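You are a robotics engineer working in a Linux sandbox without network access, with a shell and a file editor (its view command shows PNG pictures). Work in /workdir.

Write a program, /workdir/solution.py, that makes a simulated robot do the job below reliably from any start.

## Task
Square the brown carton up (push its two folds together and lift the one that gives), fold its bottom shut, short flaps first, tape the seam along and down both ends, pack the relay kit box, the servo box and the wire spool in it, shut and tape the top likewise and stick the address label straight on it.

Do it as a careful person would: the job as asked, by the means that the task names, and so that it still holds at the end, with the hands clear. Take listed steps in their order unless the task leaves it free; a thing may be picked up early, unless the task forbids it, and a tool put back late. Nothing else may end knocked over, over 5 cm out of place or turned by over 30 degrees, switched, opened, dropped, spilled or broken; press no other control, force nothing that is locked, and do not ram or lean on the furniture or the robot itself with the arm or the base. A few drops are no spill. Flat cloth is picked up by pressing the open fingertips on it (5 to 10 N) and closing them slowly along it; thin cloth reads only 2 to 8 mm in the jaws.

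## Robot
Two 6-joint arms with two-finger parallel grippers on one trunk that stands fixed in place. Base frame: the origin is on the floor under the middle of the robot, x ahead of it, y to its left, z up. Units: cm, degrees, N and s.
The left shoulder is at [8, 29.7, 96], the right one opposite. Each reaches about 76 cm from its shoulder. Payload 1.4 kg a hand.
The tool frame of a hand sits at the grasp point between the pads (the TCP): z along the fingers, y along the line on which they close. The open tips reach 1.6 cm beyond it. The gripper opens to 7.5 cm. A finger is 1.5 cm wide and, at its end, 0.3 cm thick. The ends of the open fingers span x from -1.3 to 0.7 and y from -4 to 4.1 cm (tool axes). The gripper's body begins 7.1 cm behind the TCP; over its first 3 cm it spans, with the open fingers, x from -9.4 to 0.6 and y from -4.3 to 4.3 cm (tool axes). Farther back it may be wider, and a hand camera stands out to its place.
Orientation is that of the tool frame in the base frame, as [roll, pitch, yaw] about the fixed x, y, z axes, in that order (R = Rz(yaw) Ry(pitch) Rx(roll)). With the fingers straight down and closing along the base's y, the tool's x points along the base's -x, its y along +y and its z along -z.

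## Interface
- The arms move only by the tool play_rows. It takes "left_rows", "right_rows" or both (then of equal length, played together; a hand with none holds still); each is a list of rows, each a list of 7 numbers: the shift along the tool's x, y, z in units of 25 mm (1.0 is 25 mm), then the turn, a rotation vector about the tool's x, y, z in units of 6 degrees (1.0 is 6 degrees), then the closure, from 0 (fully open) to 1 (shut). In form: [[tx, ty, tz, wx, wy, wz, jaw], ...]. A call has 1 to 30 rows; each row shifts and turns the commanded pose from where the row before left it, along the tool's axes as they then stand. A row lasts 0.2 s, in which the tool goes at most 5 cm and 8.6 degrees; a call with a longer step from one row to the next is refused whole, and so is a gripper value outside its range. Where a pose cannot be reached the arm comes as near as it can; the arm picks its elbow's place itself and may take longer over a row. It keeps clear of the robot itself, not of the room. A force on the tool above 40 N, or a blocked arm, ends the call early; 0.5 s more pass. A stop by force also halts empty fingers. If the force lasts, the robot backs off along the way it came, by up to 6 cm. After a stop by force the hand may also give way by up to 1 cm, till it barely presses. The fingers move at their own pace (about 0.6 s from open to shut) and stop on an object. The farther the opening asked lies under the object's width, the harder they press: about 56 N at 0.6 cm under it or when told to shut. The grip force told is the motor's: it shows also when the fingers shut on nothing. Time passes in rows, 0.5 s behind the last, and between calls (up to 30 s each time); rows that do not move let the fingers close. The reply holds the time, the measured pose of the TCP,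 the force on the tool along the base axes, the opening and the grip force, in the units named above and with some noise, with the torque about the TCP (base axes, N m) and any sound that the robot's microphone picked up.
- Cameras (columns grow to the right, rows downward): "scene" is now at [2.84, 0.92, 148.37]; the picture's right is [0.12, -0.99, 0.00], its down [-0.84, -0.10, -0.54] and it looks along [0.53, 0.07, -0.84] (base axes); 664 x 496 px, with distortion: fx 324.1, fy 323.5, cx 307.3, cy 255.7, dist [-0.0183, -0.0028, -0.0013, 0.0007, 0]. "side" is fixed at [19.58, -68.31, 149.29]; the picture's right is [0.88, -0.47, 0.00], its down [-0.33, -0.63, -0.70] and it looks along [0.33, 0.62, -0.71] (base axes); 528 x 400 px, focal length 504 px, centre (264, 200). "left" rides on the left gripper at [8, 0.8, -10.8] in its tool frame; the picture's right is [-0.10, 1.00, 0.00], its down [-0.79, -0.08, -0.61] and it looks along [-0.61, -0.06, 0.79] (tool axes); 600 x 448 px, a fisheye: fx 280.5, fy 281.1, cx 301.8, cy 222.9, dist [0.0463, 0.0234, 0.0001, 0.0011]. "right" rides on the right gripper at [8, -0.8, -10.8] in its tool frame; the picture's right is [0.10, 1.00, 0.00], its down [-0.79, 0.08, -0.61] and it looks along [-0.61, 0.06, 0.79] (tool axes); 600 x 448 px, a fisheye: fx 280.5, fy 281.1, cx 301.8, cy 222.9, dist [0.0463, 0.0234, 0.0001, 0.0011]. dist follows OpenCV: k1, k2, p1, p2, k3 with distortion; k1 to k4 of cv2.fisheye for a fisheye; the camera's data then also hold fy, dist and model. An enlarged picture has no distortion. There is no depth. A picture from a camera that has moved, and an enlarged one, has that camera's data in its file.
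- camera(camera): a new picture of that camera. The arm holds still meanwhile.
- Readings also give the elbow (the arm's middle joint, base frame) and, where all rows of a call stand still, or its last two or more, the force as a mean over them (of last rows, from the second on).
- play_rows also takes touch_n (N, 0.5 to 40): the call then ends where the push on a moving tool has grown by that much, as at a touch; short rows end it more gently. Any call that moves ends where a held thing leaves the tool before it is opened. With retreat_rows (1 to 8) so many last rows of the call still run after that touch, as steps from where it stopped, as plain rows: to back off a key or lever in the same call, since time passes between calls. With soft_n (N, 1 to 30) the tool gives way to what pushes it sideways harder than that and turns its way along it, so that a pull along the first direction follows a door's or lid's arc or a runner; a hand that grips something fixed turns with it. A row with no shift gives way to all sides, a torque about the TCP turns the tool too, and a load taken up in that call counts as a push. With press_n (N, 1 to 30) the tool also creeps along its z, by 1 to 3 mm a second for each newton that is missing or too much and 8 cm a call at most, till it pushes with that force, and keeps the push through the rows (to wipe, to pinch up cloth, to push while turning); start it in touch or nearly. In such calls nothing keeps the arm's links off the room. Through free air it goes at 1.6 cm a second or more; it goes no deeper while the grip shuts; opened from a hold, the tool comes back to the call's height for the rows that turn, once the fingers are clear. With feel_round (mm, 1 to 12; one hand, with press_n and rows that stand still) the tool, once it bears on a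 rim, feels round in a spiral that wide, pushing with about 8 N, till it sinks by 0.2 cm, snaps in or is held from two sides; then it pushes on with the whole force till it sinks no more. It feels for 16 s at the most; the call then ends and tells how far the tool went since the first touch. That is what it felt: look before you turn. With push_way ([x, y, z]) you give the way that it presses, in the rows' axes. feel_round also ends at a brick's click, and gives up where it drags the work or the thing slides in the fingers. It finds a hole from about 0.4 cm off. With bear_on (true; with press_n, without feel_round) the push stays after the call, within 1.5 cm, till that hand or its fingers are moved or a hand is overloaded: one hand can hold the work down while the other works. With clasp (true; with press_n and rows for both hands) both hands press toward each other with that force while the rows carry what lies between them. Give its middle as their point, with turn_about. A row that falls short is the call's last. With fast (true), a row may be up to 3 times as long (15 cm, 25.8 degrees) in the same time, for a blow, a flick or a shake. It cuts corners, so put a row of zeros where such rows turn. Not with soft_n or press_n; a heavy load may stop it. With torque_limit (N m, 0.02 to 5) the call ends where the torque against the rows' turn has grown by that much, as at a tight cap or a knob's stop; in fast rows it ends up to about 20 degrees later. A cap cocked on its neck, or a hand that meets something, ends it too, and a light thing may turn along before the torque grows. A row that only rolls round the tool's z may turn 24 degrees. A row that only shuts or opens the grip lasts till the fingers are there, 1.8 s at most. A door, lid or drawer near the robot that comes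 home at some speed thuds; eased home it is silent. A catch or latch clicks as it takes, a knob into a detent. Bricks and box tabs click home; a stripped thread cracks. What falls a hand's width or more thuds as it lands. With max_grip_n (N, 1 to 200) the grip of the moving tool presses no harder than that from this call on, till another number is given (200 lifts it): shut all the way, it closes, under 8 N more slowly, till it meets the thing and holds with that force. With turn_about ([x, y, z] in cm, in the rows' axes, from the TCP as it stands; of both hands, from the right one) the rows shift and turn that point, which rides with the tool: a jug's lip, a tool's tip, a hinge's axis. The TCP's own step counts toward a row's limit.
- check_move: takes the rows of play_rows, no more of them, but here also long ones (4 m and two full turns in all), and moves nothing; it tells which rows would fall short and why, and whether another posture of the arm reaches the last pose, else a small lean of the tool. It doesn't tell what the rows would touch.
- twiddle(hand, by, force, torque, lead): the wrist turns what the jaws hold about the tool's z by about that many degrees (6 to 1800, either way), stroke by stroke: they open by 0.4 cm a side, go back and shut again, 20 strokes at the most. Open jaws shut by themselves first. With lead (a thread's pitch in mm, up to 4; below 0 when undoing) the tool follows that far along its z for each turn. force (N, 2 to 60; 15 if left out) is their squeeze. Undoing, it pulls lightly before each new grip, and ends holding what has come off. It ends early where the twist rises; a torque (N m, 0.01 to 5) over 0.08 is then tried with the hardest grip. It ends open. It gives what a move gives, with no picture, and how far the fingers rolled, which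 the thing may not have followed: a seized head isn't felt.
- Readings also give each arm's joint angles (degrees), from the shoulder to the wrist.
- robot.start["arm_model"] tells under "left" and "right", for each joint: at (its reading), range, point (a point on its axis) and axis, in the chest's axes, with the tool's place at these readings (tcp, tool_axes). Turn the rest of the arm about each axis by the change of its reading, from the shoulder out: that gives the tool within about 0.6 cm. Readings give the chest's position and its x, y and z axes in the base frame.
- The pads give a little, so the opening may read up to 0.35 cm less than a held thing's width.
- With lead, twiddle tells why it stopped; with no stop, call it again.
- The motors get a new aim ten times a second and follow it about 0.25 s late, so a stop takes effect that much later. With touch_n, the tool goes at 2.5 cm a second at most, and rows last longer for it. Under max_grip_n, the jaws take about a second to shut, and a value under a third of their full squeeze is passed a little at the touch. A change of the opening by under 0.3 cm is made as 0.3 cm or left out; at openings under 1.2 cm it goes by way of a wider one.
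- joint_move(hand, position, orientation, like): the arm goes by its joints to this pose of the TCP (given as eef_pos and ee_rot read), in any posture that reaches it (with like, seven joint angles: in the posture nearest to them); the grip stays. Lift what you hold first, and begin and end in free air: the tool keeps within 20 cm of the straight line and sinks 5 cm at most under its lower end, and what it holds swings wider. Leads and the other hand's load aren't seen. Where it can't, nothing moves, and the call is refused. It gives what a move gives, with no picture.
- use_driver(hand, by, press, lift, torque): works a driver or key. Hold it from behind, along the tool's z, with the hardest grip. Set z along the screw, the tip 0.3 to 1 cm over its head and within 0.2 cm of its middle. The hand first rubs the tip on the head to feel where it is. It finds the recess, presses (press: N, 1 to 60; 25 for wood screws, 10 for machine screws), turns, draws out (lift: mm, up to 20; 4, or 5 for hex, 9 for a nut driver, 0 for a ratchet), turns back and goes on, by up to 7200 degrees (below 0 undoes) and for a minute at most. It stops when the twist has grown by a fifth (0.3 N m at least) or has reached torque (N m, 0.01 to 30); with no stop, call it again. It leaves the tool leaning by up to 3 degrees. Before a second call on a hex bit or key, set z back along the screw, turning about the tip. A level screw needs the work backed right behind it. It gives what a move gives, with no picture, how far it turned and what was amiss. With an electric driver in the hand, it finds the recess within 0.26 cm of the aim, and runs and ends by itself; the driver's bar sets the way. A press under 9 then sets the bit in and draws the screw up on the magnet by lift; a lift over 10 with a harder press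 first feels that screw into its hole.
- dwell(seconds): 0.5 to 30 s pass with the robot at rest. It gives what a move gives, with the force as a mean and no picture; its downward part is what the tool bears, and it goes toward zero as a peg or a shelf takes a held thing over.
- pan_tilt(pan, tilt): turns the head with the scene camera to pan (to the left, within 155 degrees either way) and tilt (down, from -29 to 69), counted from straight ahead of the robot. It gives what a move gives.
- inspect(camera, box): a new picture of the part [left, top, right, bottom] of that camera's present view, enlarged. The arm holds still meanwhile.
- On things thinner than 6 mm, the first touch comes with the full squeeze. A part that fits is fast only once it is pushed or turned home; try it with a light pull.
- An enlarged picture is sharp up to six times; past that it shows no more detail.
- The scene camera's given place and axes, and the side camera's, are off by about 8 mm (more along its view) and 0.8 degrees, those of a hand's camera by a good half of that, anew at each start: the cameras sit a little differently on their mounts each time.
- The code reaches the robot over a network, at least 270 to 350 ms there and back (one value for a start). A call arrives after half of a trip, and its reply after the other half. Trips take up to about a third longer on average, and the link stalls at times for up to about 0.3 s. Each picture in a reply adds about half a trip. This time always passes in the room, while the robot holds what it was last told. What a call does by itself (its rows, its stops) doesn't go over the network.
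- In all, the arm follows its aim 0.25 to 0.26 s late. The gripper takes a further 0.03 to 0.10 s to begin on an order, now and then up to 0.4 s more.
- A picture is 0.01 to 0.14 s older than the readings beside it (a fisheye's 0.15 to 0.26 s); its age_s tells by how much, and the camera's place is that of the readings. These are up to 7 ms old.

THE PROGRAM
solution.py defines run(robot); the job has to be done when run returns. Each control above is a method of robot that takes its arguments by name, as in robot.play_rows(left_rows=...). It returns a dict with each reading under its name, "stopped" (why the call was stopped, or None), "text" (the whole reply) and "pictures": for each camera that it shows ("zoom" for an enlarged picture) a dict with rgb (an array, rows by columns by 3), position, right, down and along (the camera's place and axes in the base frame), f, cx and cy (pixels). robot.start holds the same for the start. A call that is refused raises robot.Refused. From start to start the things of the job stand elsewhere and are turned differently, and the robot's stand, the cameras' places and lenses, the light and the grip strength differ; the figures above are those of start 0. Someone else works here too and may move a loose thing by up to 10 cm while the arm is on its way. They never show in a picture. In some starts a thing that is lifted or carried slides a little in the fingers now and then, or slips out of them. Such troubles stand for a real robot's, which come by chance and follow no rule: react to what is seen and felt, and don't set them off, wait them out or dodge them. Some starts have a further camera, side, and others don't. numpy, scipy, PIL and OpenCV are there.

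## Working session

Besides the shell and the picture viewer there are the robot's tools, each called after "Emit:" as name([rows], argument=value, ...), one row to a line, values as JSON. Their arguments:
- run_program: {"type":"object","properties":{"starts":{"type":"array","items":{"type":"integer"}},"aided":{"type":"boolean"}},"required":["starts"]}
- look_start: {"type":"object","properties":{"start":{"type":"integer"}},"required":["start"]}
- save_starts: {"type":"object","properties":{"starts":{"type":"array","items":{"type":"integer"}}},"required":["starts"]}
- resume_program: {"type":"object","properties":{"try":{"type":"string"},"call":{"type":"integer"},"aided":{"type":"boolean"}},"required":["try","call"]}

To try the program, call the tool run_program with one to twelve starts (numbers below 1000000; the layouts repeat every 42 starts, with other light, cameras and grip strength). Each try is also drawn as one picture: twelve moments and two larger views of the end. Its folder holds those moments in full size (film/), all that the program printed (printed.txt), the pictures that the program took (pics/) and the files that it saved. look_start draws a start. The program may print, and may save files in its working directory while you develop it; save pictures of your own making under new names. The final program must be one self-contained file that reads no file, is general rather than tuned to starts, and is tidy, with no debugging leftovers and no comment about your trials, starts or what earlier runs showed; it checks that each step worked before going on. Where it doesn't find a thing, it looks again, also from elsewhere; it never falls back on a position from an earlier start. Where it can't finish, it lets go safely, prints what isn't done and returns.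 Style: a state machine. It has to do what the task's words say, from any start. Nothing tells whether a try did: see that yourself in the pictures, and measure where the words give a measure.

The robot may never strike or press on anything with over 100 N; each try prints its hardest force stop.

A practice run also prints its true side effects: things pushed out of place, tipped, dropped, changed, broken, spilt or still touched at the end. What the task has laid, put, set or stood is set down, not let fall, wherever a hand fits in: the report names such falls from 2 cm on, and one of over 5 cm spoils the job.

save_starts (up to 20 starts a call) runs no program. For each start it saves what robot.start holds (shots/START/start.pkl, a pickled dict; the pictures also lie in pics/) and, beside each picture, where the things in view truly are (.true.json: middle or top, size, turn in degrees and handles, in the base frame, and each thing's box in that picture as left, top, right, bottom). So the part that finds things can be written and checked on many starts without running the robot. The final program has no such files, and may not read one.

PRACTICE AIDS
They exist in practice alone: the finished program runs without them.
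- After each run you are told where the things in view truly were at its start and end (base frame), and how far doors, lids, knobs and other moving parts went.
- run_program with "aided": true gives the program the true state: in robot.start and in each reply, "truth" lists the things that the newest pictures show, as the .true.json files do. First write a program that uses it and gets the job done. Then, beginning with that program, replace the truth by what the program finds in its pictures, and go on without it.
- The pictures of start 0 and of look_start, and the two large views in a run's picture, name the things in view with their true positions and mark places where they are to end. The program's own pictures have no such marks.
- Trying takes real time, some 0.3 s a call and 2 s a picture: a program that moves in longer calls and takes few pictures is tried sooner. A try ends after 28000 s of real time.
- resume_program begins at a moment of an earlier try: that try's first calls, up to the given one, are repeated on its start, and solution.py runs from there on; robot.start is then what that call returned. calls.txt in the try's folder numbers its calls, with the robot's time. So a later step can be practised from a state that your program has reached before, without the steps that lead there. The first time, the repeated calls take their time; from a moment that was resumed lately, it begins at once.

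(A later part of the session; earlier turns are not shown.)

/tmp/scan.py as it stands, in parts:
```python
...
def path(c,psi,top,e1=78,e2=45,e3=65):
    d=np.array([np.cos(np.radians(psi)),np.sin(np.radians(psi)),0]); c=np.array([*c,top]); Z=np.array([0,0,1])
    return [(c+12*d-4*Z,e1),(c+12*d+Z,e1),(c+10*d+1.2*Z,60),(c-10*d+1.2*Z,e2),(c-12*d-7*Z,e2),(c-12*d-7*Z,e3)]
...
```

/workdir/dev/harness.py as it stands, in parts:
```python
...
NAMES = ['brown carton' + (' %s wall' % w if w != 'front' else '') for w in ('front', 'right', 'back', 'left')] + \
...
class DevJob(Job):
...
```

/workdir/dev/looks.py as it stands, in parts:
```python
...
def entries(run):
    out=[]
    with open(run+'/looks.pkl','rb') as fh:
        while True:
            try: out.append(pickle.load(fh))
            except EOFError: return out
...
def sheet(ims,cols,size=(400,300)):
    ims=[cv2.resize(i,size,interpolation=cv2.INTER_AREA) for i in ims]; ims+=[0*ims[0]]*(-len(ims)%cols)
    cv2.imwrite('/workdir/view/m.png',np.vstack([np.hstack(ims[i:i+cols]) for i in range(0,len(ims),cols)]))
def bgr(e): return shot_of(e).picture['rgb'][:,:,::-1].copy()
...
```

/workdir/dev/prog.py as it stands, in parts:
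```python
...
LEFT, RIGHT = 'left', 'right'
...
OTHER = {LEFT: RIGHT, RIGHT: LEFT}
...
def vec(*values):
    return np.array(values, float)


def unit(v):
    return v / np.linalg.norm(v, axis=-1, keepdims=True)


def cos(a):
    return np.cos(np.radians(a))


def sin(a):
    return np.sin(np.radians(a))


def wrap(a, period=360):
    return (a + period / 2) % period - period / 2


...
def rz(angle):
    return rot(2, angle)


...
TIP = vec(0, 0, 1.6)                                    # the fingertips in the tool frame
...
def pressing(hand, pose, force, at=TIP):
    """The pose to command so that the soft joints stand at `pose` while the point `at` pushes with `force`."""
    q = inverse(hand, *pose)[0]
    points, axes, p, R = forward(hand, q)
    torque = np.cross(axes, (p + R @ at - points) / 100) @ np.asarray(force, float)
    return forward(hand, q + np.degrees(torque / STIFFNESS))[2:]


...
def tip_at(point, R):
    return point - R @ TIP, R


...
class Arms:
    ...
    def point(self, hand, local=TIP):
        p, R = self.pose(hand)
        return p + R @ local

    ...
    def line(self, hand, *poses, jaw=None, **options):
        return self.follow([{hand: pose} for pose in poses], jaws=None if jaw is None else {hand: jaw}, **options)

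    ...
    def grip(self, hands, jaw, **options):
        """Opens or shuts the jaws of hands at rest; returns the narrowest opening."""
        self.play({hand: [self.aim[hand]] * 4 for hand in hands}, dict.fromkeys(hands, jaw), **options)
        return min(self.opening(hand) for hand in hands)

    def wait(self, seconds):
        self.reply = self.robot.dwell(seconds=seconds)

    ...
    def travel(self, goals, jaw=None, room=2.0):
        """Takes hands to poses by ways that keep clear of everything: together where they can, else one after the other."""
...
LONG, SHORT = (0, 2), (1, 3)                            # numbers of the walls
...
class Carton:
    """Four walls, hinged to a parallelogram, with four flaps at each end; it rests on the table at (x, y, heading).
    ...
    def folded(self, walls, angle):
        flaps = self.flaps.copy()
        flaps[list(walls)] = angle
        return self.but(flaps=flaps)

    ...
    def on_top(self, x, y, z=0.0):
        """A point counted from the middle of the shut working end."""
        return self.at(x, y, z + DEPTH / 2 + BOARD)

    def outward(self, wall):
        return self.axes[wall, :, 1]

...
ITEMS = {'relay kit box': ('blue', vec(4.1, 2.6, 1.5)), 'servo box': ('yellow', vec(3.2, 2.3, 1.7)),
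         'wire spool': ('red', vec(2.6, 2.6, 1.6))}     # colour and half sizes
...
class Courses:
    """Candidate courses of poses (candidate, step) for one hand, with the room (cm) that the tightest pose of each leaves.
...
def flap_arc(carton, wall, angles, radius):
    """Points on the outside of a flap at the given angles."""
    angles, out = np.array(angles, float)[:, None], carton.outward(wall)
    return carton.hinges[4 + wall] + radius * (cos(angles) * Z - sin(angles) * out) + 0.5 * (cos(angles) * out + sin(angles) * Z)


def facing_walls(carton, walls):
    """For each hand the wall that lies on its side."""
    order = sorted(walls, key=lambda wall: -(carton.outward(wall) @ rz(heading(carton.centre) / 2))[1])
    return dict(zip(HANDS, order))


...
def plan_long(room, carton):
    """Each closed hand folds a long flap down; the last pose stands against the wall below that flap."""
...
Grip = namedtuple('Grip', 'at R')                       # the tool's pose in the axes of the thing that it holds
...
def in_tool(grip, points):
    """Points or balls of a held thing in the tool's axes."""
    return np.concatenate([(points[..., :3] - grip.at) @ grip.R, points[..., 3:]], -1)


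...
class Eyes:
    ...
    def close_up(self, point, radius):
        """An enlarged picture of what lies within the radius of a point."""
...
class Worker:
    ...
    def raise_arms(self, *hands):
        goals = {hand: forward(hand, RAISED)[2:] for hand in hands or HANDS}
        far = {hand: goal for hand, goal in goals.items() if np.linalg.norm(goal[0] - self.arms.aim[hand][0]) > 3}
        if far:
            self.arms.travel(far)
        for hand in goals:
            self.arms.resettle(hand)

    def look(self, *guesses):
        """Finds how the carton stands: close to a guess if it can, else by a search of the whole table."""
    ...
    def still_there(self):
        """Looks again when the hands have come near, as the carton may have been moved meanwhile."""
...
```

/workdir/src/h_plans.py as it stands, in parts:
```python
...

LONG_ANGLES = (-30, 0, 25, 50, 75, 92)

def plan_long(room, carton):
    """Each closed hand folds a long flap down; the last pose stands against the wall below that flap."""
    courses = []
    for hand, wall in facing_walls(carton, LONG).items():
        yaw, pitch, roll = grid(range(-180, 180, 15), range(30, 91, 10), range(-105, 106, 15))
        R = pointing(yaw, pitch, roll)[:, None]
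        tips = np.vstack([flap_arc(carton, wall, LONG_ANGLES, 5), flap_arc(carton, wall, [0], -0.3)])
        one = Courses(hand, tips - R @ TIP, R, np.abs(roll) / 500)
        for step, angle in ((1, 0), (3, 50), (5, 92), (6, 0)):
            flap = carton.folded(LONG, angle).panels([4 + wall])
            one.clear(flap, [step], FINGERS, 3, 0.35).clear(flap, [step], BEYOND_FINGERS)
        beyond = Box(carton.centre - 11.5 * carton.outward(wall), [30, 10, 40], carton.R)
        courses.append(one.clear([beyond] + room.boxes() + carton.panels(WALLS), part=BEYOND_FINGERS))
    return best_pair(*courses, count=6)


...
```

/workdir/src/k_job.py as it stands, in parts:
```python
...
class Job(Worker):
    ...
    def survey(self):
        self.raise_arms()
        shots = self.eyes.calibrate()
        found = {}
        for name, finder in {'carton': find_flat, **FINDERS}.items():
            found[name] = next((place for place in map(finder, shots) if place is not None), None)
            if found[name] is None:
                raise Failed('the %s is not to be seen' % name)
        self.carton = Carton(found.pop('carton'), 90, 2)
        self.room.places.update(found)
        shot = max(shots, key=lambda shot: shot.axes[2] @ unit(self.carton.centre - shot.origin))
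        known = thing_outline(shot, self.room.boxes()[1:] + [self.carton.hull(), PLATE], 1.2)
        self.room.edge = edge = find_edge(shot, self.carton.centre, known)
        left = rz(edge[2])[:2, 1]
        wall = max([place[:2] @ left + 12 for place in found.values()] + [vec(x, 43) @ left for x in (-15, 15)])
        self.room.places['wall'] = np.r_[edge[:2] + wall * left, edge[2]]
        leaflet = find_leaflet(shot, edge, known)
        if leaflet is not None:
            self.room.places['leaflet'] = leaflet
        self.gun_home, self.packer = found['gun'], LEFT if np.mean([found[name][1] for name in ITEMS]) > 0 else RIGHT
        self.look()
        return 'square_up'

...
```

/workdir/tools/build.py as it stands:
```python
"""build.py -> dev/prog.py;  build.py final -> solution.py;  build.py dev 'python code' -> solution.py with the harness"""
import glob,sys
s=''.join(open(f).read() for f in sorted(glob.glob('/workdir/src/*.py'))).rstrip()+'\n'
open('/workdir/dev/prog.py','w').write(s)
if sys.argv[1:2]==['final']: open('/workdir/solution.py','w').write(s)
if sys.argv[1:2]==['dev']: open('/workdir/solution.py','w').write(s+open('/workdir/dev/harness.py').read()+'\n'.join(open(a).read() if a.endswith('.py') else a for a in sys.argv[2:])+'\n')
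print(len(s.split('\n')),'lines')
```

Emit:
resume_program(try="055_start11", call=117, aided=true)

```text
start 11: the program ran to its end; ended at 373 s after 14 calls; force stops 0; side effects: post carton is still touched; post carton back bottom is still touched; picture: runs/056_start11/film.png
truly, at the start (base frame, cm): brown carton middle [44.5, -8.5, 74.2], turned -90.0 degrees; relay kit box middle [50.6, 24.2, 75.5], turned -28.0 degrees; brown carton inside top [40.0, -8.5, 81.8], turned -90.0 degrees; servo box middle [30.6, 17.1, 75.7], turned 8.0 degrees; wire spool middle [39.3, 26.0, 75.6], turned 77.0 degrees; address label middle [55.5, 12.5, 81.5], turned -90.0 degrees; brown carton left bottom flap middle [36.0, -5.5, 74.8], turned to 0.0 degrees (shut 90.0, open 0.0); brown carton front bottom flap middle [35.6, -8.5, 74.2], turned to 0.0 degrees (shut 90.0, open 0.0); brown carton left wall middle [44.5, -5.5, 74.8], turned to 2.0 degrees (shut 90.0, open 0.0); brown carton back bottom flap middle [35.6, -23.5, 75.1], turned to 0.0 degrees (shut 90.0, open 0.0); brown carton right bottom flap middle [36.0, -26.5, 74.4], turned to -0.0 degrees (shut 90.0, open 0.0); brown carton back wall middle [44.5, -23.5, 75.1], turned to 178.0 degrees (shut 90.0, open 0.0); brown carton left top flap middle [53.0, -5.5, 74.8], turned to 0.0 degrees (shut 90.0, open 0.0); brown carton right wall middle [44.5, -26.5, 74.4], turned to 2.0 degrees (shut 90.0, open 0.0); brown carton front top flap middle [53.4, -8.5, 74.2], turned to 0.0 degrees (shut 90.0, open 0.0); label feeder middle [58.1, 12.5, 77.7], turned -90.0 degrees
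truly, at the end (base frame, cm): brown carton middle [35.9, -19.7, 86.6], turned -54.0 degrees; relay kit box middle [50.6, 24.2, 75.5], turned -28.0 degrees; brown carton inside top [42.2, -15.3, 91.1], turned -54.0 degrees; servo box middle [30.6, 17.1, 75.7], turned 8.0 degrees; wire spool middle [39.3, 26.0, 75.6], turned 77.0 degrees; address label middle [55.5, 12.5, 81.5], turned -90.0 degrees; brown carton back bottom flap middle [48.6, -11.5, 95.5], turned to 4.0 degrees (shut 90.0, open 0.0); brown carton front bottom flap middle [38.4, -17.9, 94.0], turned to 53.3 degrees (shut 90.0, open 0.0); brown carton back wall middle [48.8, -11.3, 86.6], turned to 92.6 degrees (shut 90.0, open 0.0); brown carton right bottom flap middle [46.5, -21.0, 91.2], turned to 91.1 degrees (shut 90.0, open 0.0); brown carton left bottom flap middle [38.3, -10.0, 91.2], turned to 91.9 degrees (shut 90.0, open 0.0); brown carton front top flap middle [36.1, -19.6, 77.8], turned to 2.2 degrees (shut 90.0, open 0.0); brown carton right wall middle [48.6, -24.2, 86.6], turned to 87.4 degrees (shut 90.0, open 0.0); brown carton left wall middle [36.2, -6.8, 86.6], turned to 87.4 degrees (shut 90.0, open 0.0); brown carton back top flap middle [48.8, -11.3, 77.8], turned to -0.1 degrees (shut 90.0, open 0.0); brown carton right top flap middle [48.6, -24.2, 78.1], turned to 0.0 degrees (shut 90.0, open 0.0)
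truly, parts that move: brown carton left bottom flap turns from 90 (shut) to 0 (open) degrees: 0 at the start, -0.7 to 151.6 on the way, 91.9 at the end; brown carton front bottom flap turns from 90 (shut) to 0 (open) degrees: 0 at the start, -2.2 to 90.4 on the way, 53.3 at the end; brown carton left wall turns from 90 (shut) to 0 (open) degrees: 2 at the start, 2 to 135 on the way, 87.4 at the end; brown carton back bottom flap turns from 90 (shut) to 0 (open) degrees: 0 at the start, -11 to 6.6 on the way, 4 at the end; brown carton right bottom flap turns from 90 (shut) to 0 (open) degrees: -0 at the start, -0.1 to 150.2 on the way, 91.1 at the end; brown carton back wall turns from 90 (shut) to 0 (open) degrees: 178 at the start, 45 to 178 on the way, 92.6 at the end; brown carton left top flap turns from 90 (shut) to 0 (open) degrees: 0 at the start, 0 to 0 on the way, 0 at the end; brown carton right wall turns from 90 (shut) to 0 (open) degrees: 2 at the start, 2 to 135 on the way, 87.4 at the end
fold_long @118 t=353
Lz [ 0.7 -0.5 -0.5] Rz [-0.3  0.8 -0.5]
back L aim [ 0.4 10.4  3.8] at [ 0.3 10.6  3.9] F [-3.5 -2.3  1.5] R at [-0.5 -8.3 -0.6] F [-2.4 -3.6 -0.4] [53, 91, 1, 92, 92]
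1 L aim [0.4 8.  4.7] at [0.  7.9 4.3] F [11.9  6.4  1.3] R at [-0.5 -8.2 -0.6] F [-3.5 -3.1  0.2] [53, 91, 1, 92, 92]
2 L aim [0.4 5.8 4.4] at [0.2 6.7 4. ] F [11.6  8.8  2.7] R at [-0.5 -8.2 -0.6] F [-2.7 -4.7  0.7] [53, 91, 3, 92, 93]
3 L aim [0.4 4.  3.3] at [1.  6.2 3.2] F [ 5.8 12.2  3.6] R at [-0.5 -8.3 -0.7] F [ 0.1 -6.8  1.9] [53, 91, 7, 92, 93]
4 L aim [0.4 2.8 1.4] at [1.8 6.  1.8] F [ 5.7 14.   4. ] R at [-0.6 -8.4 -0.8] F [ 2.3 -7.3  4.3] [53, 91, 4, 92, 93]
end None @130 t=369
```

```bash
cd /workdir; python3 dev/looks.py 056_11:1,2,3,4 2
```

```text
(no output)
```

View /workdir/view/m.png

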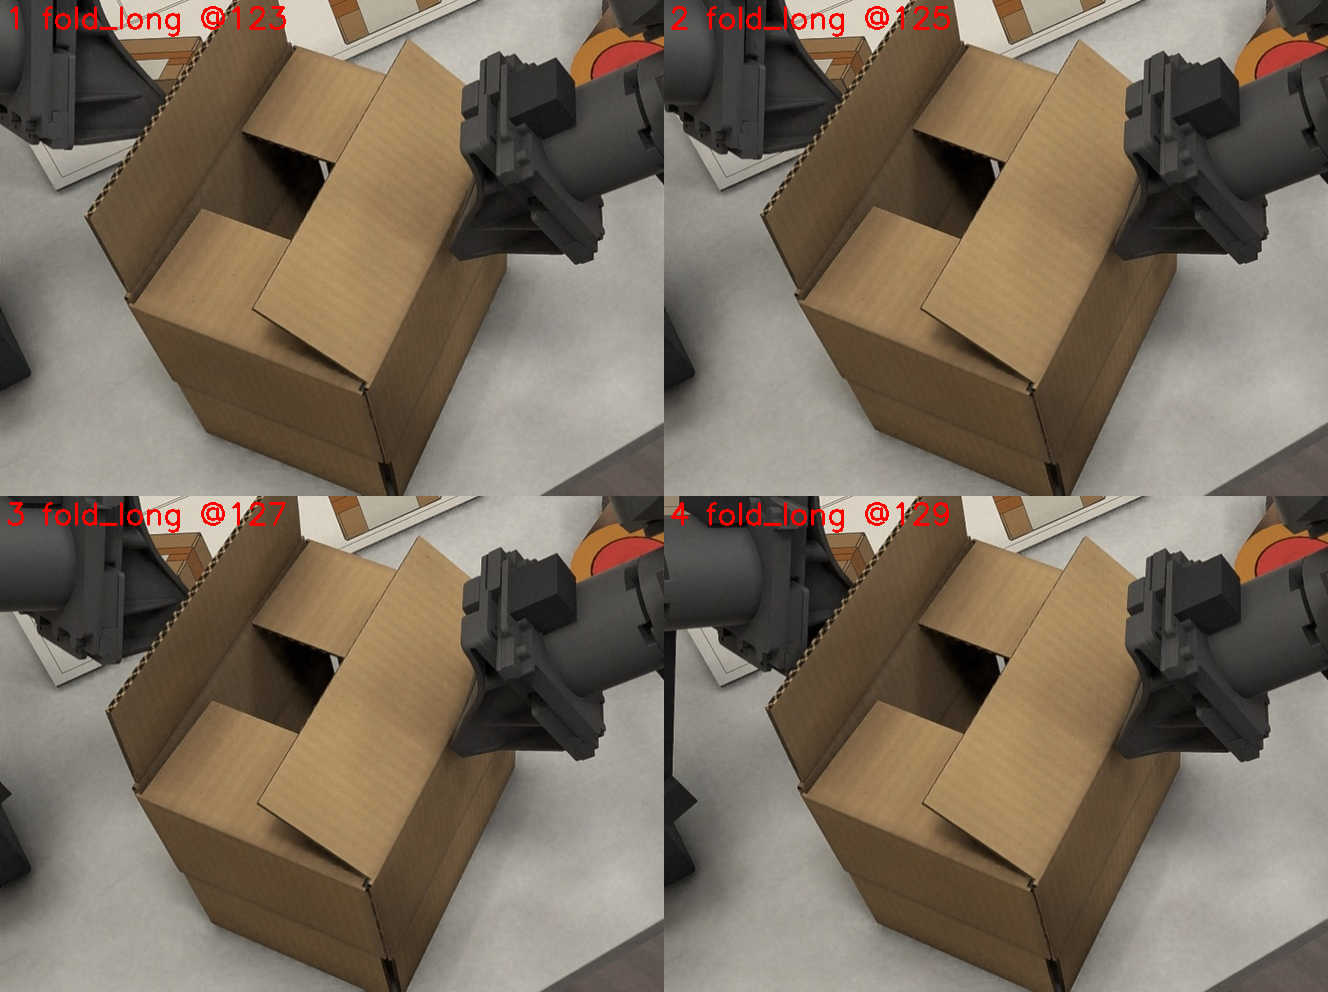

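```bash
cd /workdir; cat > /tmp/x1.py <<'EOF'
def fl(s):
    T=s.robot.fresh; return [round(T[n]['now']) if n in T else None for n in NAMES[4:8]+NAMES[2:3]]
def fold_long(self):
    walls, arms = facing_walls(self.carton, LONG), self.arms; c=self.carton
    hand = LEFT; wall=walls[hand]; out=c.outward(wall)
    poses = plan_long(self.room, self.carton).poses
    arc, backing = poses[hand][:6], poses[OTHER[hand]][6]
    off = backing[0] + 2 * self.carton.outward(walls[OTHER[hand]]), backing[1]
    arms.travel({hand: arc[0], OTHER[hand]: off}, 1)
    loc=lambda p:(p-c.on_top(0,0))@c.R
    def rep(tag):
        self.eyes.close_up(c.centre,16)
        print(tag,'L aim',loc(arms.aim[LEFT][0]+arms.aim[LEFT][1]@TIP),'at',loc(arms.point(LEFT)),'F',arms.reply['left_force']@c.R,'R at',loc(arms.point(RIGHT)),'F',arms.reply['right_force']@c.R,fl(self))
    arms.line(OTHER[hand], backing, step=0.7)
    for a,f in ((0,0),(10,3),(15,6),(20,8),(30,9),(40,9),(55,9),(70,9),(85,9),(90,9)):
        n=-cos(a)*out-sin(a)*Z
        arms.line(hand, pressing(hand,tip_at(flap_arc(c,wall,[a],5.8)[0],arc[0][1]),f*n), step=.5); rep((a,f))
    return None
DevJob.fold_long=fold_long
EOF
python3 tools/build.py dev /tmp/x1.py 'QUIET=True'
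```

```text
2111 lines
```

Emit:
resume_program(try="055_start11", call=117, aided=true)

```text
start 11: the program ran to its end; ended at 386 s after 25 calls; force stops 0; side effects: post carton is still touched; post carton back is still touched; post carton back bottom is still touched; picture: runs/057_start11/film.png
truly, at the start (base frame, cm): brown carton middle [44.5, -8.5, 74.2], turned -90.0 degrees; relay kit box middle [50.6, 24.2, 75.5], turned -28.0 degrees; brown carton inside top [40.0, -8.5, 81.8], turned -90.0 degrees; servo box middle [30.6, 17.1, 75.7], turned 8.0 degrees; wire spool middle [39.3, 26.0, 75.6], turned 77.0 degrees; address label middle [55.5, 12.5, 81.5], turned -90.0 degrees; brown carton left bottom flap middle [36.0, -5.5, 74.8], turned to 0.0 degrees (shut 90.0, open 0.0); brown carton front bottom flap middle [35.6, -8.5, 74.2], turned to 0.0 degrees (shut 90.0, open 0.0); brown carton left wall middle [44.5, -5.5, 74.8], turned to 2.0 degrees (shut 90.0, open 0.0); brown carton back bottom flap middle [35.6, -23.5, 75.1], turned to 0.0 degrees (shut 90.0, open 0.0); brown carton right bottom flap middle [36.0, -26.5, 74.4], turned to -0.0 degrees (shut 90.0, open 0.0); brown carton back wall middle [44.5, -23.5, 75.1], turned to 178.0 degrees (shut 90.0, open 0.0); brown carton left top flap middle [53.0, -5.5, 74.8], turned to 0.0 degrees (shut 90.0, open 0.0); brown carton right wall middle [44.5, -26.5, 74.4], turned to 2.0 degrees (shut 90.0, open 0.0); brown carton front top flap middle [53.4, -8.5, 74.2], turned to 0.0 degrees (shut 90.0, open 0.0); label feeder middle [58.1, 12.5, 77.7], turned -90.0 degrees
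truly, at the end (base frame, cm): brown carton middle [35.8, -19.8, 86.6], turned -53.0 degrees; relay kit box middle [50.6, 24.2, 75.5], turned -28.0 degrees; servo box middle [30.6, 17.1, 75.7], turned 8.0 degrees; wire spool middle [39.3, 26.0, 75.6], turned 77.0 degrees; address label middle [55.5, 12.5, 81.5], turned -90.0 degrees; brown carton back bottom flap middle [47.6, -11.5, 95.4], turned to 14.3 degrees (shut 90.0, open 0.0); brown carton front bottom flap middle [38.2, -17.9, 94.0], turned to 53.2 degrees (shut 90.0, open 0.0); brown carton back wall middle [48.4, -11.0, 86.6], turned to 92.6 degrees (shut 90.0, open 0.0); brown carton right bottom flap middle [46.4, -20.7, 91.2], turned to 91.1 degrees (shut 90.0, open 0.0); brown carton left bottom flap middle [37.8, -10.0, 91.2], turned to 91.8 degrees (shut 90.0, open 0.0); brown carton right wall middle [48.6, -23.9, 86.6], turned to 87.4 degrees (shut 90.0, open 0.0); brown carton front top flap middle [36.1, -19.6, 77.8], turned to 4.7 degrees (shut 90.0, open 0.0); brown carton left wall middle [35.6, -6.9, 86.6], turned to 87.4 degrees (shut 90.0, open 0.0); brown carton back top flap middle [48.5, -10.9, 77.8], turned to -1.3 degrees (shut 90.0, open 0.0); brown carton right top flap middle [48.6, -23.9, 78.1], turned to 0.0 degrees (shut 90.0, open 0.0); brown carton left top flap middle [35.6, -6.9, 78.1], turned to 0.0 degrees (shut 90.0, open 0.0)
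truly, parts that move: brown carton left bottom flap turns from 90 (shut) to 0 (open) degrees: 0 at the start, 0 to 91.9 on the way, 91.8 at the end; brown carton front bottom flap turns from 90 (shut) to 0 (open) degrees: 0 at the start, 0 to 53.3 on the way, 53.2 at the end; brown carton left wall turns from 90 (shut) to 0 (open) degrees: 2 at the start, 2 to 87.8 on the way, 87.4 at the end; brown carton back bottom flap turns from 90 (shut) to 0 (open) degrees: 0 at the start, 0 to 31.1 on the way, 14.3 at the end; brown carton right bottom flap turns from 90 (shut) to 0 (open) degrees: -0 at the start, -0 to 91.1 on the way, 91.1 at the end; brown carton back wall turns from 90 (shut) to 0 (open) degrees: 178 at the start, 92.2 to 178 on the way, 92.6 at the end; brown carton left top flap turns from 90 (shut) to 0 (open) degrees: 0 at the start, 0 to 0 on the way, 0 at the end; brown carton right wall turns from 90 (shut) to 0 (open) degrees: 2 at the start, 2 to 87.8 on the way, 87.4 at the end
fold_long @119 t=353
(0, 0) L aim [0.4 8.  5.5] at [0.1 7.9 5.1] F [10.1  5.5  0.5] R at [-0.6 -8.2 -0.6] F [-3.2 -3.7  0.7] [53, 91, 1, 92, 92]
(10, 3) L aim [-0.   6.   5.5] at [-0.   6.7  5. ] F [10.3  8.6  2.1] R at [-0.5 -8.2 -0.6] F [-2.2 -4.  -0.3] [53, 91, 4, 92, 93]
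(15, 6) L aim [-0.5  4.7  5.3] at [-0.   6.2  4.9] F [10.6 11.4  3.1] R at [-0.5 -8.2 -0.6] F [-1.  -5.6  1.5] [53, 91, 9, 92, 93]
(20, 8) L aim [-0.8  3.7  5. ] at [-0.   5.7  4.8] F [ 7.6 12.8  4.1] R at [-0.6 -8.2 -0.7] F [ 0.1 -4.7  3.1] [53, 91, 13, 92, 93]
(30, 9) L aim [-1.1  2.8  4.1] at [0.2 5.5 4.3] F [ 7.5 13.8  4.4] R at [-0.6 -8.3 -0.7] F [ 1.8 -6.   2.8] [53, 91, 16, 92, 93]
(40, 9) L aim [-1.2  2.2  3.1] at [0.4 5.  3.8] F [ 3.8 15.   7.1] R at [-0.6 -8.4 -0.7] F [ 1.2 -7.   3. ] [53, 91, 24, 92, 93]
(55, 9) L aim [-1.3  1.7  1.5] at [0.9 4.9 2.8] F [ 3.8 15.6  8.8] R at [-0.6 -8.4 -0.8] F [ 2.4 -7.7  3.5] [53, 91, 31, 92, 93]
(70, 9) L aim [-1.3  1.6 -0.3] at [1.4 5.4 1.7] F [-0.1 15.7 12.6] R at [-0.6 -8.5 -0.8] F [ 2.8 -8.5  4.6] [53, 91, 24, 92, 93]
(85, 9) L aim [-1.2  1.9 -2.1] at [2.1 5.7 0.7] F [-6.1 11.3 12.1] R at [-0.7 -8.6 -0.8] F [ 1.7 -8.   4.7] [53, 91, 14, 92, 93]
(90, 9) L aim [-1.2  2.1 -2.6] at [2.5 5.7 0.7] F [-2.3 11.1 14.9] R at [-0.7 -8.6 -0.8] F [ 2.2 -8.2  4.5] [53, 91, 14, 92, 93]
end None @142 t=382
```

```bash
cd /workdir; python3 - <<'EOF'
p='/workdir/src/k_job.py'; s=open(p).read()
old=s[s.index("        poses = plan_long(self.room, self.carton).poses\n"):s.index("        self.raise_arms()\n        self.look(self.carton.folded([walls[hand]], 52))")]
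s=s.replace(old,'''        poses = plan_long(self.room, self.carton).poses
        arc, backing = poses[hand][:6], poses[OTHER[hand]][6]
        off = backing[0] + 2 * self.carton.outward(walls[OTHER[hand]]), backing[1]
        arms.travel({hand: arc[0], OTHER[hand]: off}, 1)
        self.still_there()
        arms.line(OTHER[hand], backing, step=0.7)
        force = vec(0, 4, 0)
        for angle in (*range(0, 91, 10), 90):
            axes = self.carton.folded([walls[hand]], angle).axes[4 + walls[hand]] * vec(1, -1, 1)
            tip = flap_arc(self.carton, walls[hand], [angle], LONG_RADIUS)[0]
            arms.line(hand, pressing(hand, tip_at(tip, arc[0][1]), axes @ force), step=0.6)
            force = np.clip(force + 3.5 * (tip - arms.point(hand)) @ axes, (-5, 2, -3), (5, 20, 6))
        arms.wait(25)
        arms.line(OTHER[hand], off, step=0.7)
        arms.line(hand, *arc[:0:-1], step=1.2)
''')
open(p,'w').write(s)
p='/workdir/src/h_plans.py'; s=open(p).read()
s=s.replace("LONG_ANGLES = (-30, 0, 25, 50, 75, 92)","LONG_ANGLES, LONG_RADIUS = (-30, 0, 25, 50, 75, 90), 6.0")
s=s.replace("flap_arc(carton, wall, LONG_ANGLES, 5)","flap_arc(carton, wall, LONG_ANGLES, LONG_RADIUS)").replace("((1, 0), (3, 50), (5, 92), (6, 0))","((1, 0), (3, 50), (5, 90), (6, 0))")
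s=s.replace("one = Courses(hand, tips - R @ TIP, R, np.abs(roll) / 500)","one = Courses(hand, tips - R @ TIP, R, np.abs(roll) / 500 + 1 + R[:, 0, :, 2] @ unit(carton.outward(wall) + Z))")
open(p,'w').write(s)
EOF
cat > /tmp/x1.py <<'EOF'
def fl(s):
    T=s.robot.fresh; return [round(T[n]['now']) if n in T else None for n in NAMES[4:8]+NAMES[2:3]]
_p=pressing
def pressing(hand,pose,force,at=TIP):
    if sys._getframe(1).f_code.co_name=='fold_long': print(sys._getframe(1).f_locals['force'],end='')
    return _p(hand,pose,force,at)
import sys
EOF
python3 tools/build.py dev /tmp/x1.py 'MAX_FAILS=0'
```

```text
2116 lines
```

Emit:
resume_program(try="055_start11", call=117, aided=true)

```text
start 11: the program ran to its end; ended at 1012 s after 245 calls; force stops 0; side effects: none; picture: runs/058_start11/film.png
truly, at the start (base frame, cm): brown carton middle [44.5, -8.5, 74.2], turned -90.0 degrees; relay kit box middle [50.6, 24.2, 75.5], turned -28.0 degrees; brown carton inside top [40.0, -8.5, 81.8], turned -90.0 degrees; servo box middle [30.6, 17.1, 75.7], turned 8.0 degrees; wire spool middle [39.3, 26.0, 75.6], turned 77.0 degrees; address label middle [55.5, 12.5, 81.5], turned -90.0 degrees; brown carton left bottom flap middle [36.0, -5.5, 74.8], turned to 0.0 degrees (shut 90.0, open 0.0); brown carton front bottom flap middle [35.6, -8.5, 74.2], turned to 0.0 degrees (shut 90.0, open 0.0); brown carton left wall middle [44.5, -5.5, 74.8], turned to 2.0 degrees (shut 90.0, open 0.0); brown carton back bottom flap middle [35.6, -23.5, 75.1], turned to 0.0 degrees (shut 90.0, open 0.0); brown carton right bottom flap middle [36.0, -26.5, 74.4], turned to -0.0 degrees (shut 90.0, open 0.0); brown carton back wall middle [44.5, -23.5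, 75.1], turned to 178.0 degrees (shut 90.0, open 0.0); brown carton left top flap middle [53.0, -5.5, 74.8], turned to 0.0 degrees (shut 90.0, open 0.0); brown carton right wall middle [44.5, -26.5, 74.4], turned to 2.0 degrees (shut 90.0, open 0.0); brown carton front top flap middle [53.4, -8.5, 74.2], turned to 0.0 degrees (shut 90.0, open 0.0); label feeder middle [58.1, 12.5, 77.7], turned -90.0 degrees
truly, at the end (base frame, cm): brown carton middle [42.4, -6.1, 79.4], turned -144.0 degrees; relay kit box middle [39.2, -3.3, 76.2], turned 37.0 degrees; brown carton inside top [37.9, 0.0, 74.8], turned -144.0 degrees; servo box middle [39.1, 5.7, 77.0], turned -135.0 degrees; wire spool middle [33.7, 0.6, 76.3], turned 115.0 degrees; address label middle [55.5, 12.5, 81.5], turned -90.0 degrees
truly, parts that move: brown carton left bottom flap turns from 90 (shut) to 0 (open) degrees: 0 at the start, 0 to 92.5 on the way, 89.7 at the end; brown carton front bottom flap turns from 90 (shut) to 0 (open) degrees: 0 at the start, 0 to 90.5 on the way, 89.6 at the end; brown carton left wall turns from 90 (shut) to 0 (open) degrees: 2 at the start, 2 to 90.4 on the way, 89.2 at the end; brown carton back bottom flap turns from 90 (shut) to 0 (open) degrees: 0 at the start, 0 to 90.4 on the way, 89.6 at the end; brown carton right bottom flap turns from 90 (shut) to 0 (open) degrees: -0 at the start, -0 to 91.8 on the way, 89.7 at the end; brown carton back wall turns from 90 (shut) to 0 (open) degrees: 178 at the start, 89.6 to 178 on the way, 90.8 at the end; brown carton left top flap turns from 90 (shut) to 0 (open) degrees: 0 at the start, -1.4 to 126.9 on the way, 76.5 at the end; brown carton right wall turns from 90 (shut) to 0 (open) degrees: 2 at the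 start, 2 to 90.4 on the way, 89.2 at the end
fold_long @120 t=353
  see [ 41.  -12.  -51.5] t0 c89 f[54 92  1 91  0  0  0  0] off [ 0.   0.  -4.5]
[0. 4. 0.][2.  2.  1.2][1.8 2.  1.1][0.7 3.4 1.7][-0.9  5.8  2.8][-2.   6.8  3.9][-1.6  5.7  4.8][0.4 3.9 0.4][ 1.5  3.2 -1.4][ 1.5  3.8 -1.7][ 0.4  6.8 -0.9]  see [ 40.6 -12.3 -50.9] t0 c89 f[52 91 53 90  0  0  0  0] off [-0.4 -0.3  0.6]
fold_long @149 t=446
fetch_gun @150 t=447
tape @170 t=492
  see [ 41.8 -12.6 -49.4] t0 c89 f[ 89  83  91 129   0   0   0   0] off [ 1.2 -0.3  1.5]
turn_over @233 t=646 rip rip rip rip snap, rip snap
  see [ 44.1  -8.9 -87.5] t0 c89 f[ 90  90  89 116   0   0   0   0] off [0.1 0.1 1.5]
  see [ 44.8  -8.9 -90.5] t-90 c89 f[ 90  90  89 116   0   0   0   0] off [ 0.7 -0.  -3. ]
stand_up @249 t=707
  see [ 39.2  -5.4 -95.2] t0 c90 f[  2   1   2   2  89  90  90 116] off [ 1.2  0.6 -3. ]
pick @259 t=737
shift @263 t=741
pick @274 t=770
  see [  37.9   -1.4 -132. ] t0 c91 f[  2   0   2   2  89  90  90 116] off [-0.1 -1.4 -3. ]
put @292 t=812
  see [  38.8   -1.8 -135.9] t0 c91 f[  2   2   2   2  89  90  90 116] off [ 0.9 -0.5 -3.9]
pick @304 t=843
put @313 t=861
  see [  38.    -1.1 -139.8] t0 c91 f[  2   2  -1   2  89  90  90 116] off [-0.8  0.7 -3.9]
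pick @327 t=898
put @336 t=914
  see [  37.9   -0.1 -144.3] t0 c91 f[  0   0  -1   2  89  90  90 116] off [-0.1  1.  -4.5]
pick @350 t=948
fold_short @351 t=950
  STOP@355 stopped in row 2 (right hand): the held thing left the tool; the commanded pose is now the measured one
  see [  37.9   -0.1 -144.3] t0 c91 f[ -2  91   0  77  89  90  90 116] off [0. 0. 0.]
fold_short: a short flap springs back too far
end fold_short @364 t=1012
```

```bash
cd /workdir; python3 dev/looks.py 058_11; python3 - <<'EOF'
import sys; sys.path[:0]=['/workdir/dev']
from looks import *
E=entries('/workdir/runs/058_start11')
ks=[k for k,e in enumerate(E) if e[1]=='put' and e[0]=='hand']
print(ks)
sheet([bgr(E[k]) for k in ks],3,(500,373))
for k in ks:
    T=E[k][9]; c=Carton(*E[k][8]); I=T.get('brown carton inside')
    print(k,I and (np.round(I['top'],1),I['yaw']),[(n[:2],((np.array(T[n]['centre'])-vec(*I['top'][:2],74))@rz(I['yaw'])).round(1),round(wrap(T[n]['yaw']-I['yaw'],180))) for n in ITEMS if n in T and I])
EOF
```

```text
058_11 0:fold_long@122 1:fold_long@129 2:fold_long@131 3:fold_long@148 4:fetch_gun@151 5:fetch_gun@153H 6:fetch_gun@163 7:fetch_gun@165H 8:tape@174H 9:tape@176W 10:tape@177 11:tape@180W 12:tape@181 13:tape@184 14:tape@232 15:turn_over@235 16:turn_over@240 17:turn_over@242 18:turn_over@248 19:stand_up@251 20:stand_up@258 21:pick@261W 22:pick@262 23:shift@265H 24:pick@275 25:pick@278W 26:pick@279 27:pick@286 28:pick@288H 29:put@294 30:put@295H 31:put@298H 32:put@301H 33:put@303 34:pick@306W 35:pick@307 36:pick@309H 37:put@316W 38:put@317 39:put@318H 40:put@321H 41:put@324H 42:put@326 43:pick@329W 44:pick@330 45:pick@332H 46:put@339W 47:put@340 48:put@341H 49:put@344H 50:put@347H 51:put@349 52:fold_short@353 53:fold_short@362 54:fold_short@363
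[30, 31, 32, 39, 40, 41, 48, 49, 50]
30 (array([37.9, -1.2, 74.8]), -131.0) [('re', array([ 1.7,  0.5, 21.9]), -6), ('se', array([ -9. , -17.5,   1.7]), -41), ('wi', array([-21.4, -16.8,   1.6]), 28)]
31 (array([38.3, -1.4, 74.8]), -133.0) [('re', array([1. , 3.1, 3.5]), -4), ('se', array([ -8.3, -18.2,   1.7]), -39), ('wi', array([-20.7, -18. ,   1.6]), 30)]
32 (array([38.8, -1.6, 74.8]), -135.0) [('re', array([1.2, 2.9, 2.1]), -3), ('se', array([ -7.4, -19. ,   1.7]), -37), ('wi', array([-19.9, -19.2,   1.6]), 32)]
39 (array([38.8, -1.6, 74.8]), -135.0) [('re', array([1.2, 2.9, 2.1]), -3), ('se', array([-3.8,  0.6, 20.8]), -3), ('wi', array([-19.9, -19.2,   1.6]), 32)]
40 (array([38. , -1.1, 74.8]), -140.0) [('re', array([1.1, 3. , 2.1]), -2), ('se', array([-3.8,  0.1,  5.1]), 2), ('wi', array([-18.4, -19.9,   1.6]), 37)]
41 (array([38. , -1. , 74.8]), -140.0) [('re', array([1.1, 3.1, 2.1]), -2), ('se', array([-4.1, -3.8,  3. ]), 9), ('wi', array([-18.4, -19.8,   1.6]), 37)]
48 (array([38. , -1. , 74.8]), -140.0) [('re', array([1.1, 3.1, 2.1]), -2), ('se', array([-4.1, -3.8,  3. ]), 9), ('wi', array([ 4.2, -0.1, 21.3]), 76)]
49 (array([37.6, -0.7, 74.8]), -142.0) [('re', array([1.1, 3.1, 2.1]), -2), ('se', array([-4.2, -3.8,  3.1]), 9), ('wi', array([ 3.5, -3.3,  3.4]), 79)]
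50 (array([37.8, -0.1, 74.8]), -143.0) [('re', array([1.1, 3.4, 2.1]), 0), ('se', array([-4.2, -3.9,  3. ]), 9), ('wi', array([ 3.6, -3. ,  2.3]), 79)]
```

View /workdir/view/m.png

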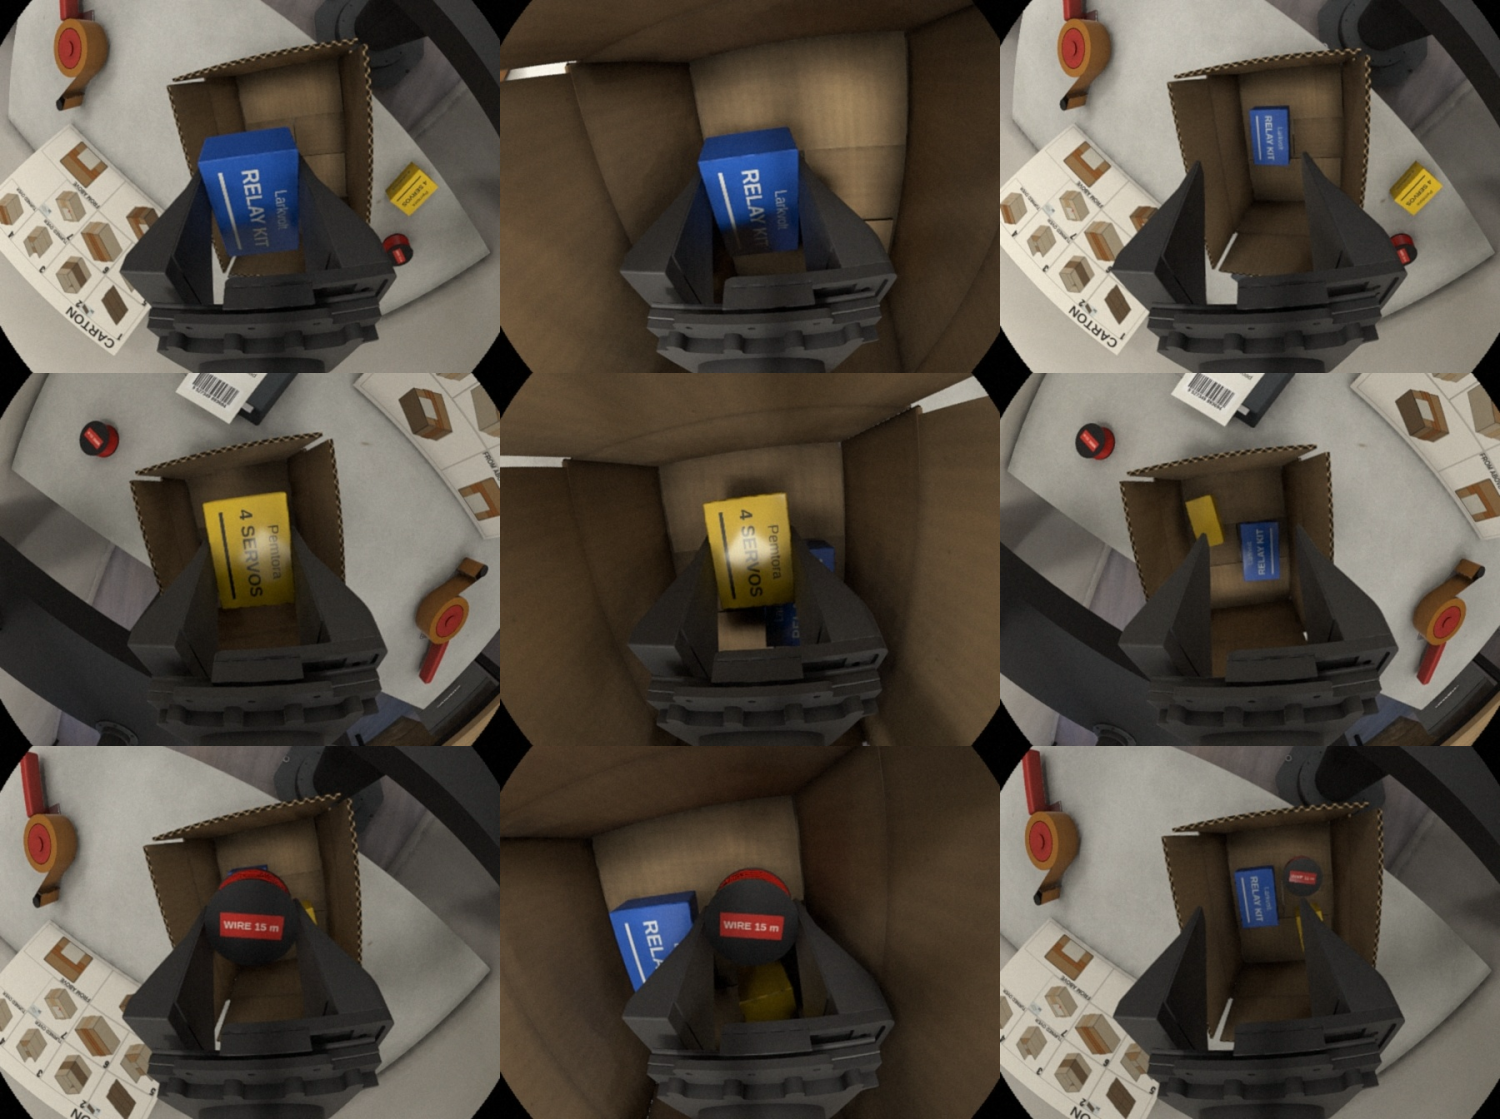

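```bash
cd /workdir; python3 - <<'EOF'
import sys; sys.path[:0]=['/workdir/dev']
from looks import *
E=entries('/workdir/runs/058_start11')
for k in (30,31,39,40,48,49):
    e=E[k]; T=e[9]; c=Carton(*e[8]); name,grip,_=e[10]['held'][LEFT]; grip=Grip(*grip)
    def item(P): return (P[0]+P[1]@in_tool(grip,np.zeros(3))-vec(*c.place[:2],74))@c.R
    ax=lambda P:(P[1][:,2]@c.R).round(2)
    print(k,name[:5],'aim',item(e[10]['aim'][LEFT]),'read',item(e[7][LEFT]),'true',(np.array(T[name]['centre'])-vec(*c.place[:2],74))@c.R,'z aim',list(ax(e[10]['aim'][LEFT])),'read',list(ax(e[7][LEFT])),'lean',round(np.degrees(np.arcsin(grip.R[2,0]))), 'open',e[10]['opening'][LEFT])
EOF
python3 dev/looks.py 058_11:8,10,12,13,14,15,5,7,23,28,36,45 4
```

```text
30 relay aim [ 2.6  1.1 23.1] read [ 2.4  0.8 22.6] true [ 1.5  0.4 21.9] z aim [0.24, 0.27, -0.93] read [0.23, 0.25, -0.94] lean 0 open 5.21
31 relay aim [1.8 4.1 4.1] read [1.8 3.8 4.1] true [0.8 3.4 3.5] z aim [0.24, 0.23, -0.94] read [0.23, 0.23, -0.95] lean 0 open 5.21
39 servo aim [-4.   0.6 22.1] read [-3.6  0.2 21.5] true [-4.   0.4 20.8] z aim [-0.34, 0.13, -0.93] read [-0.33, 0.12, -0.94] lean 20 open 4.48
40 servo aim [-3.2 -4.3  3.1] read [-3.  -1.6  4.6] true [-3.8 -0.7  5.1] z aim [-0.34, -0.11, -0.93] read [-0.34, -0.01, -0.94] lean 20 open 4.48
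48 wire  aim [ 4.4  0.6 22.3] read [ 4.3  0.3 21.7] true [ 4.1 -0.3 21.3] z aim [0.29, 0.13, -0.95] read [0.28, 0.12, -0.95] lean 10 open 5.02
49 wire  aim [ 3.6 -3.8  3.3] read [ 3.8 -3.6  3.5] true [ 3.4 -4.   3.4] z aim [0.29, -0.12, -0.95] read [0.3, -0.11, -0.95] lean 10 open 5.02
```

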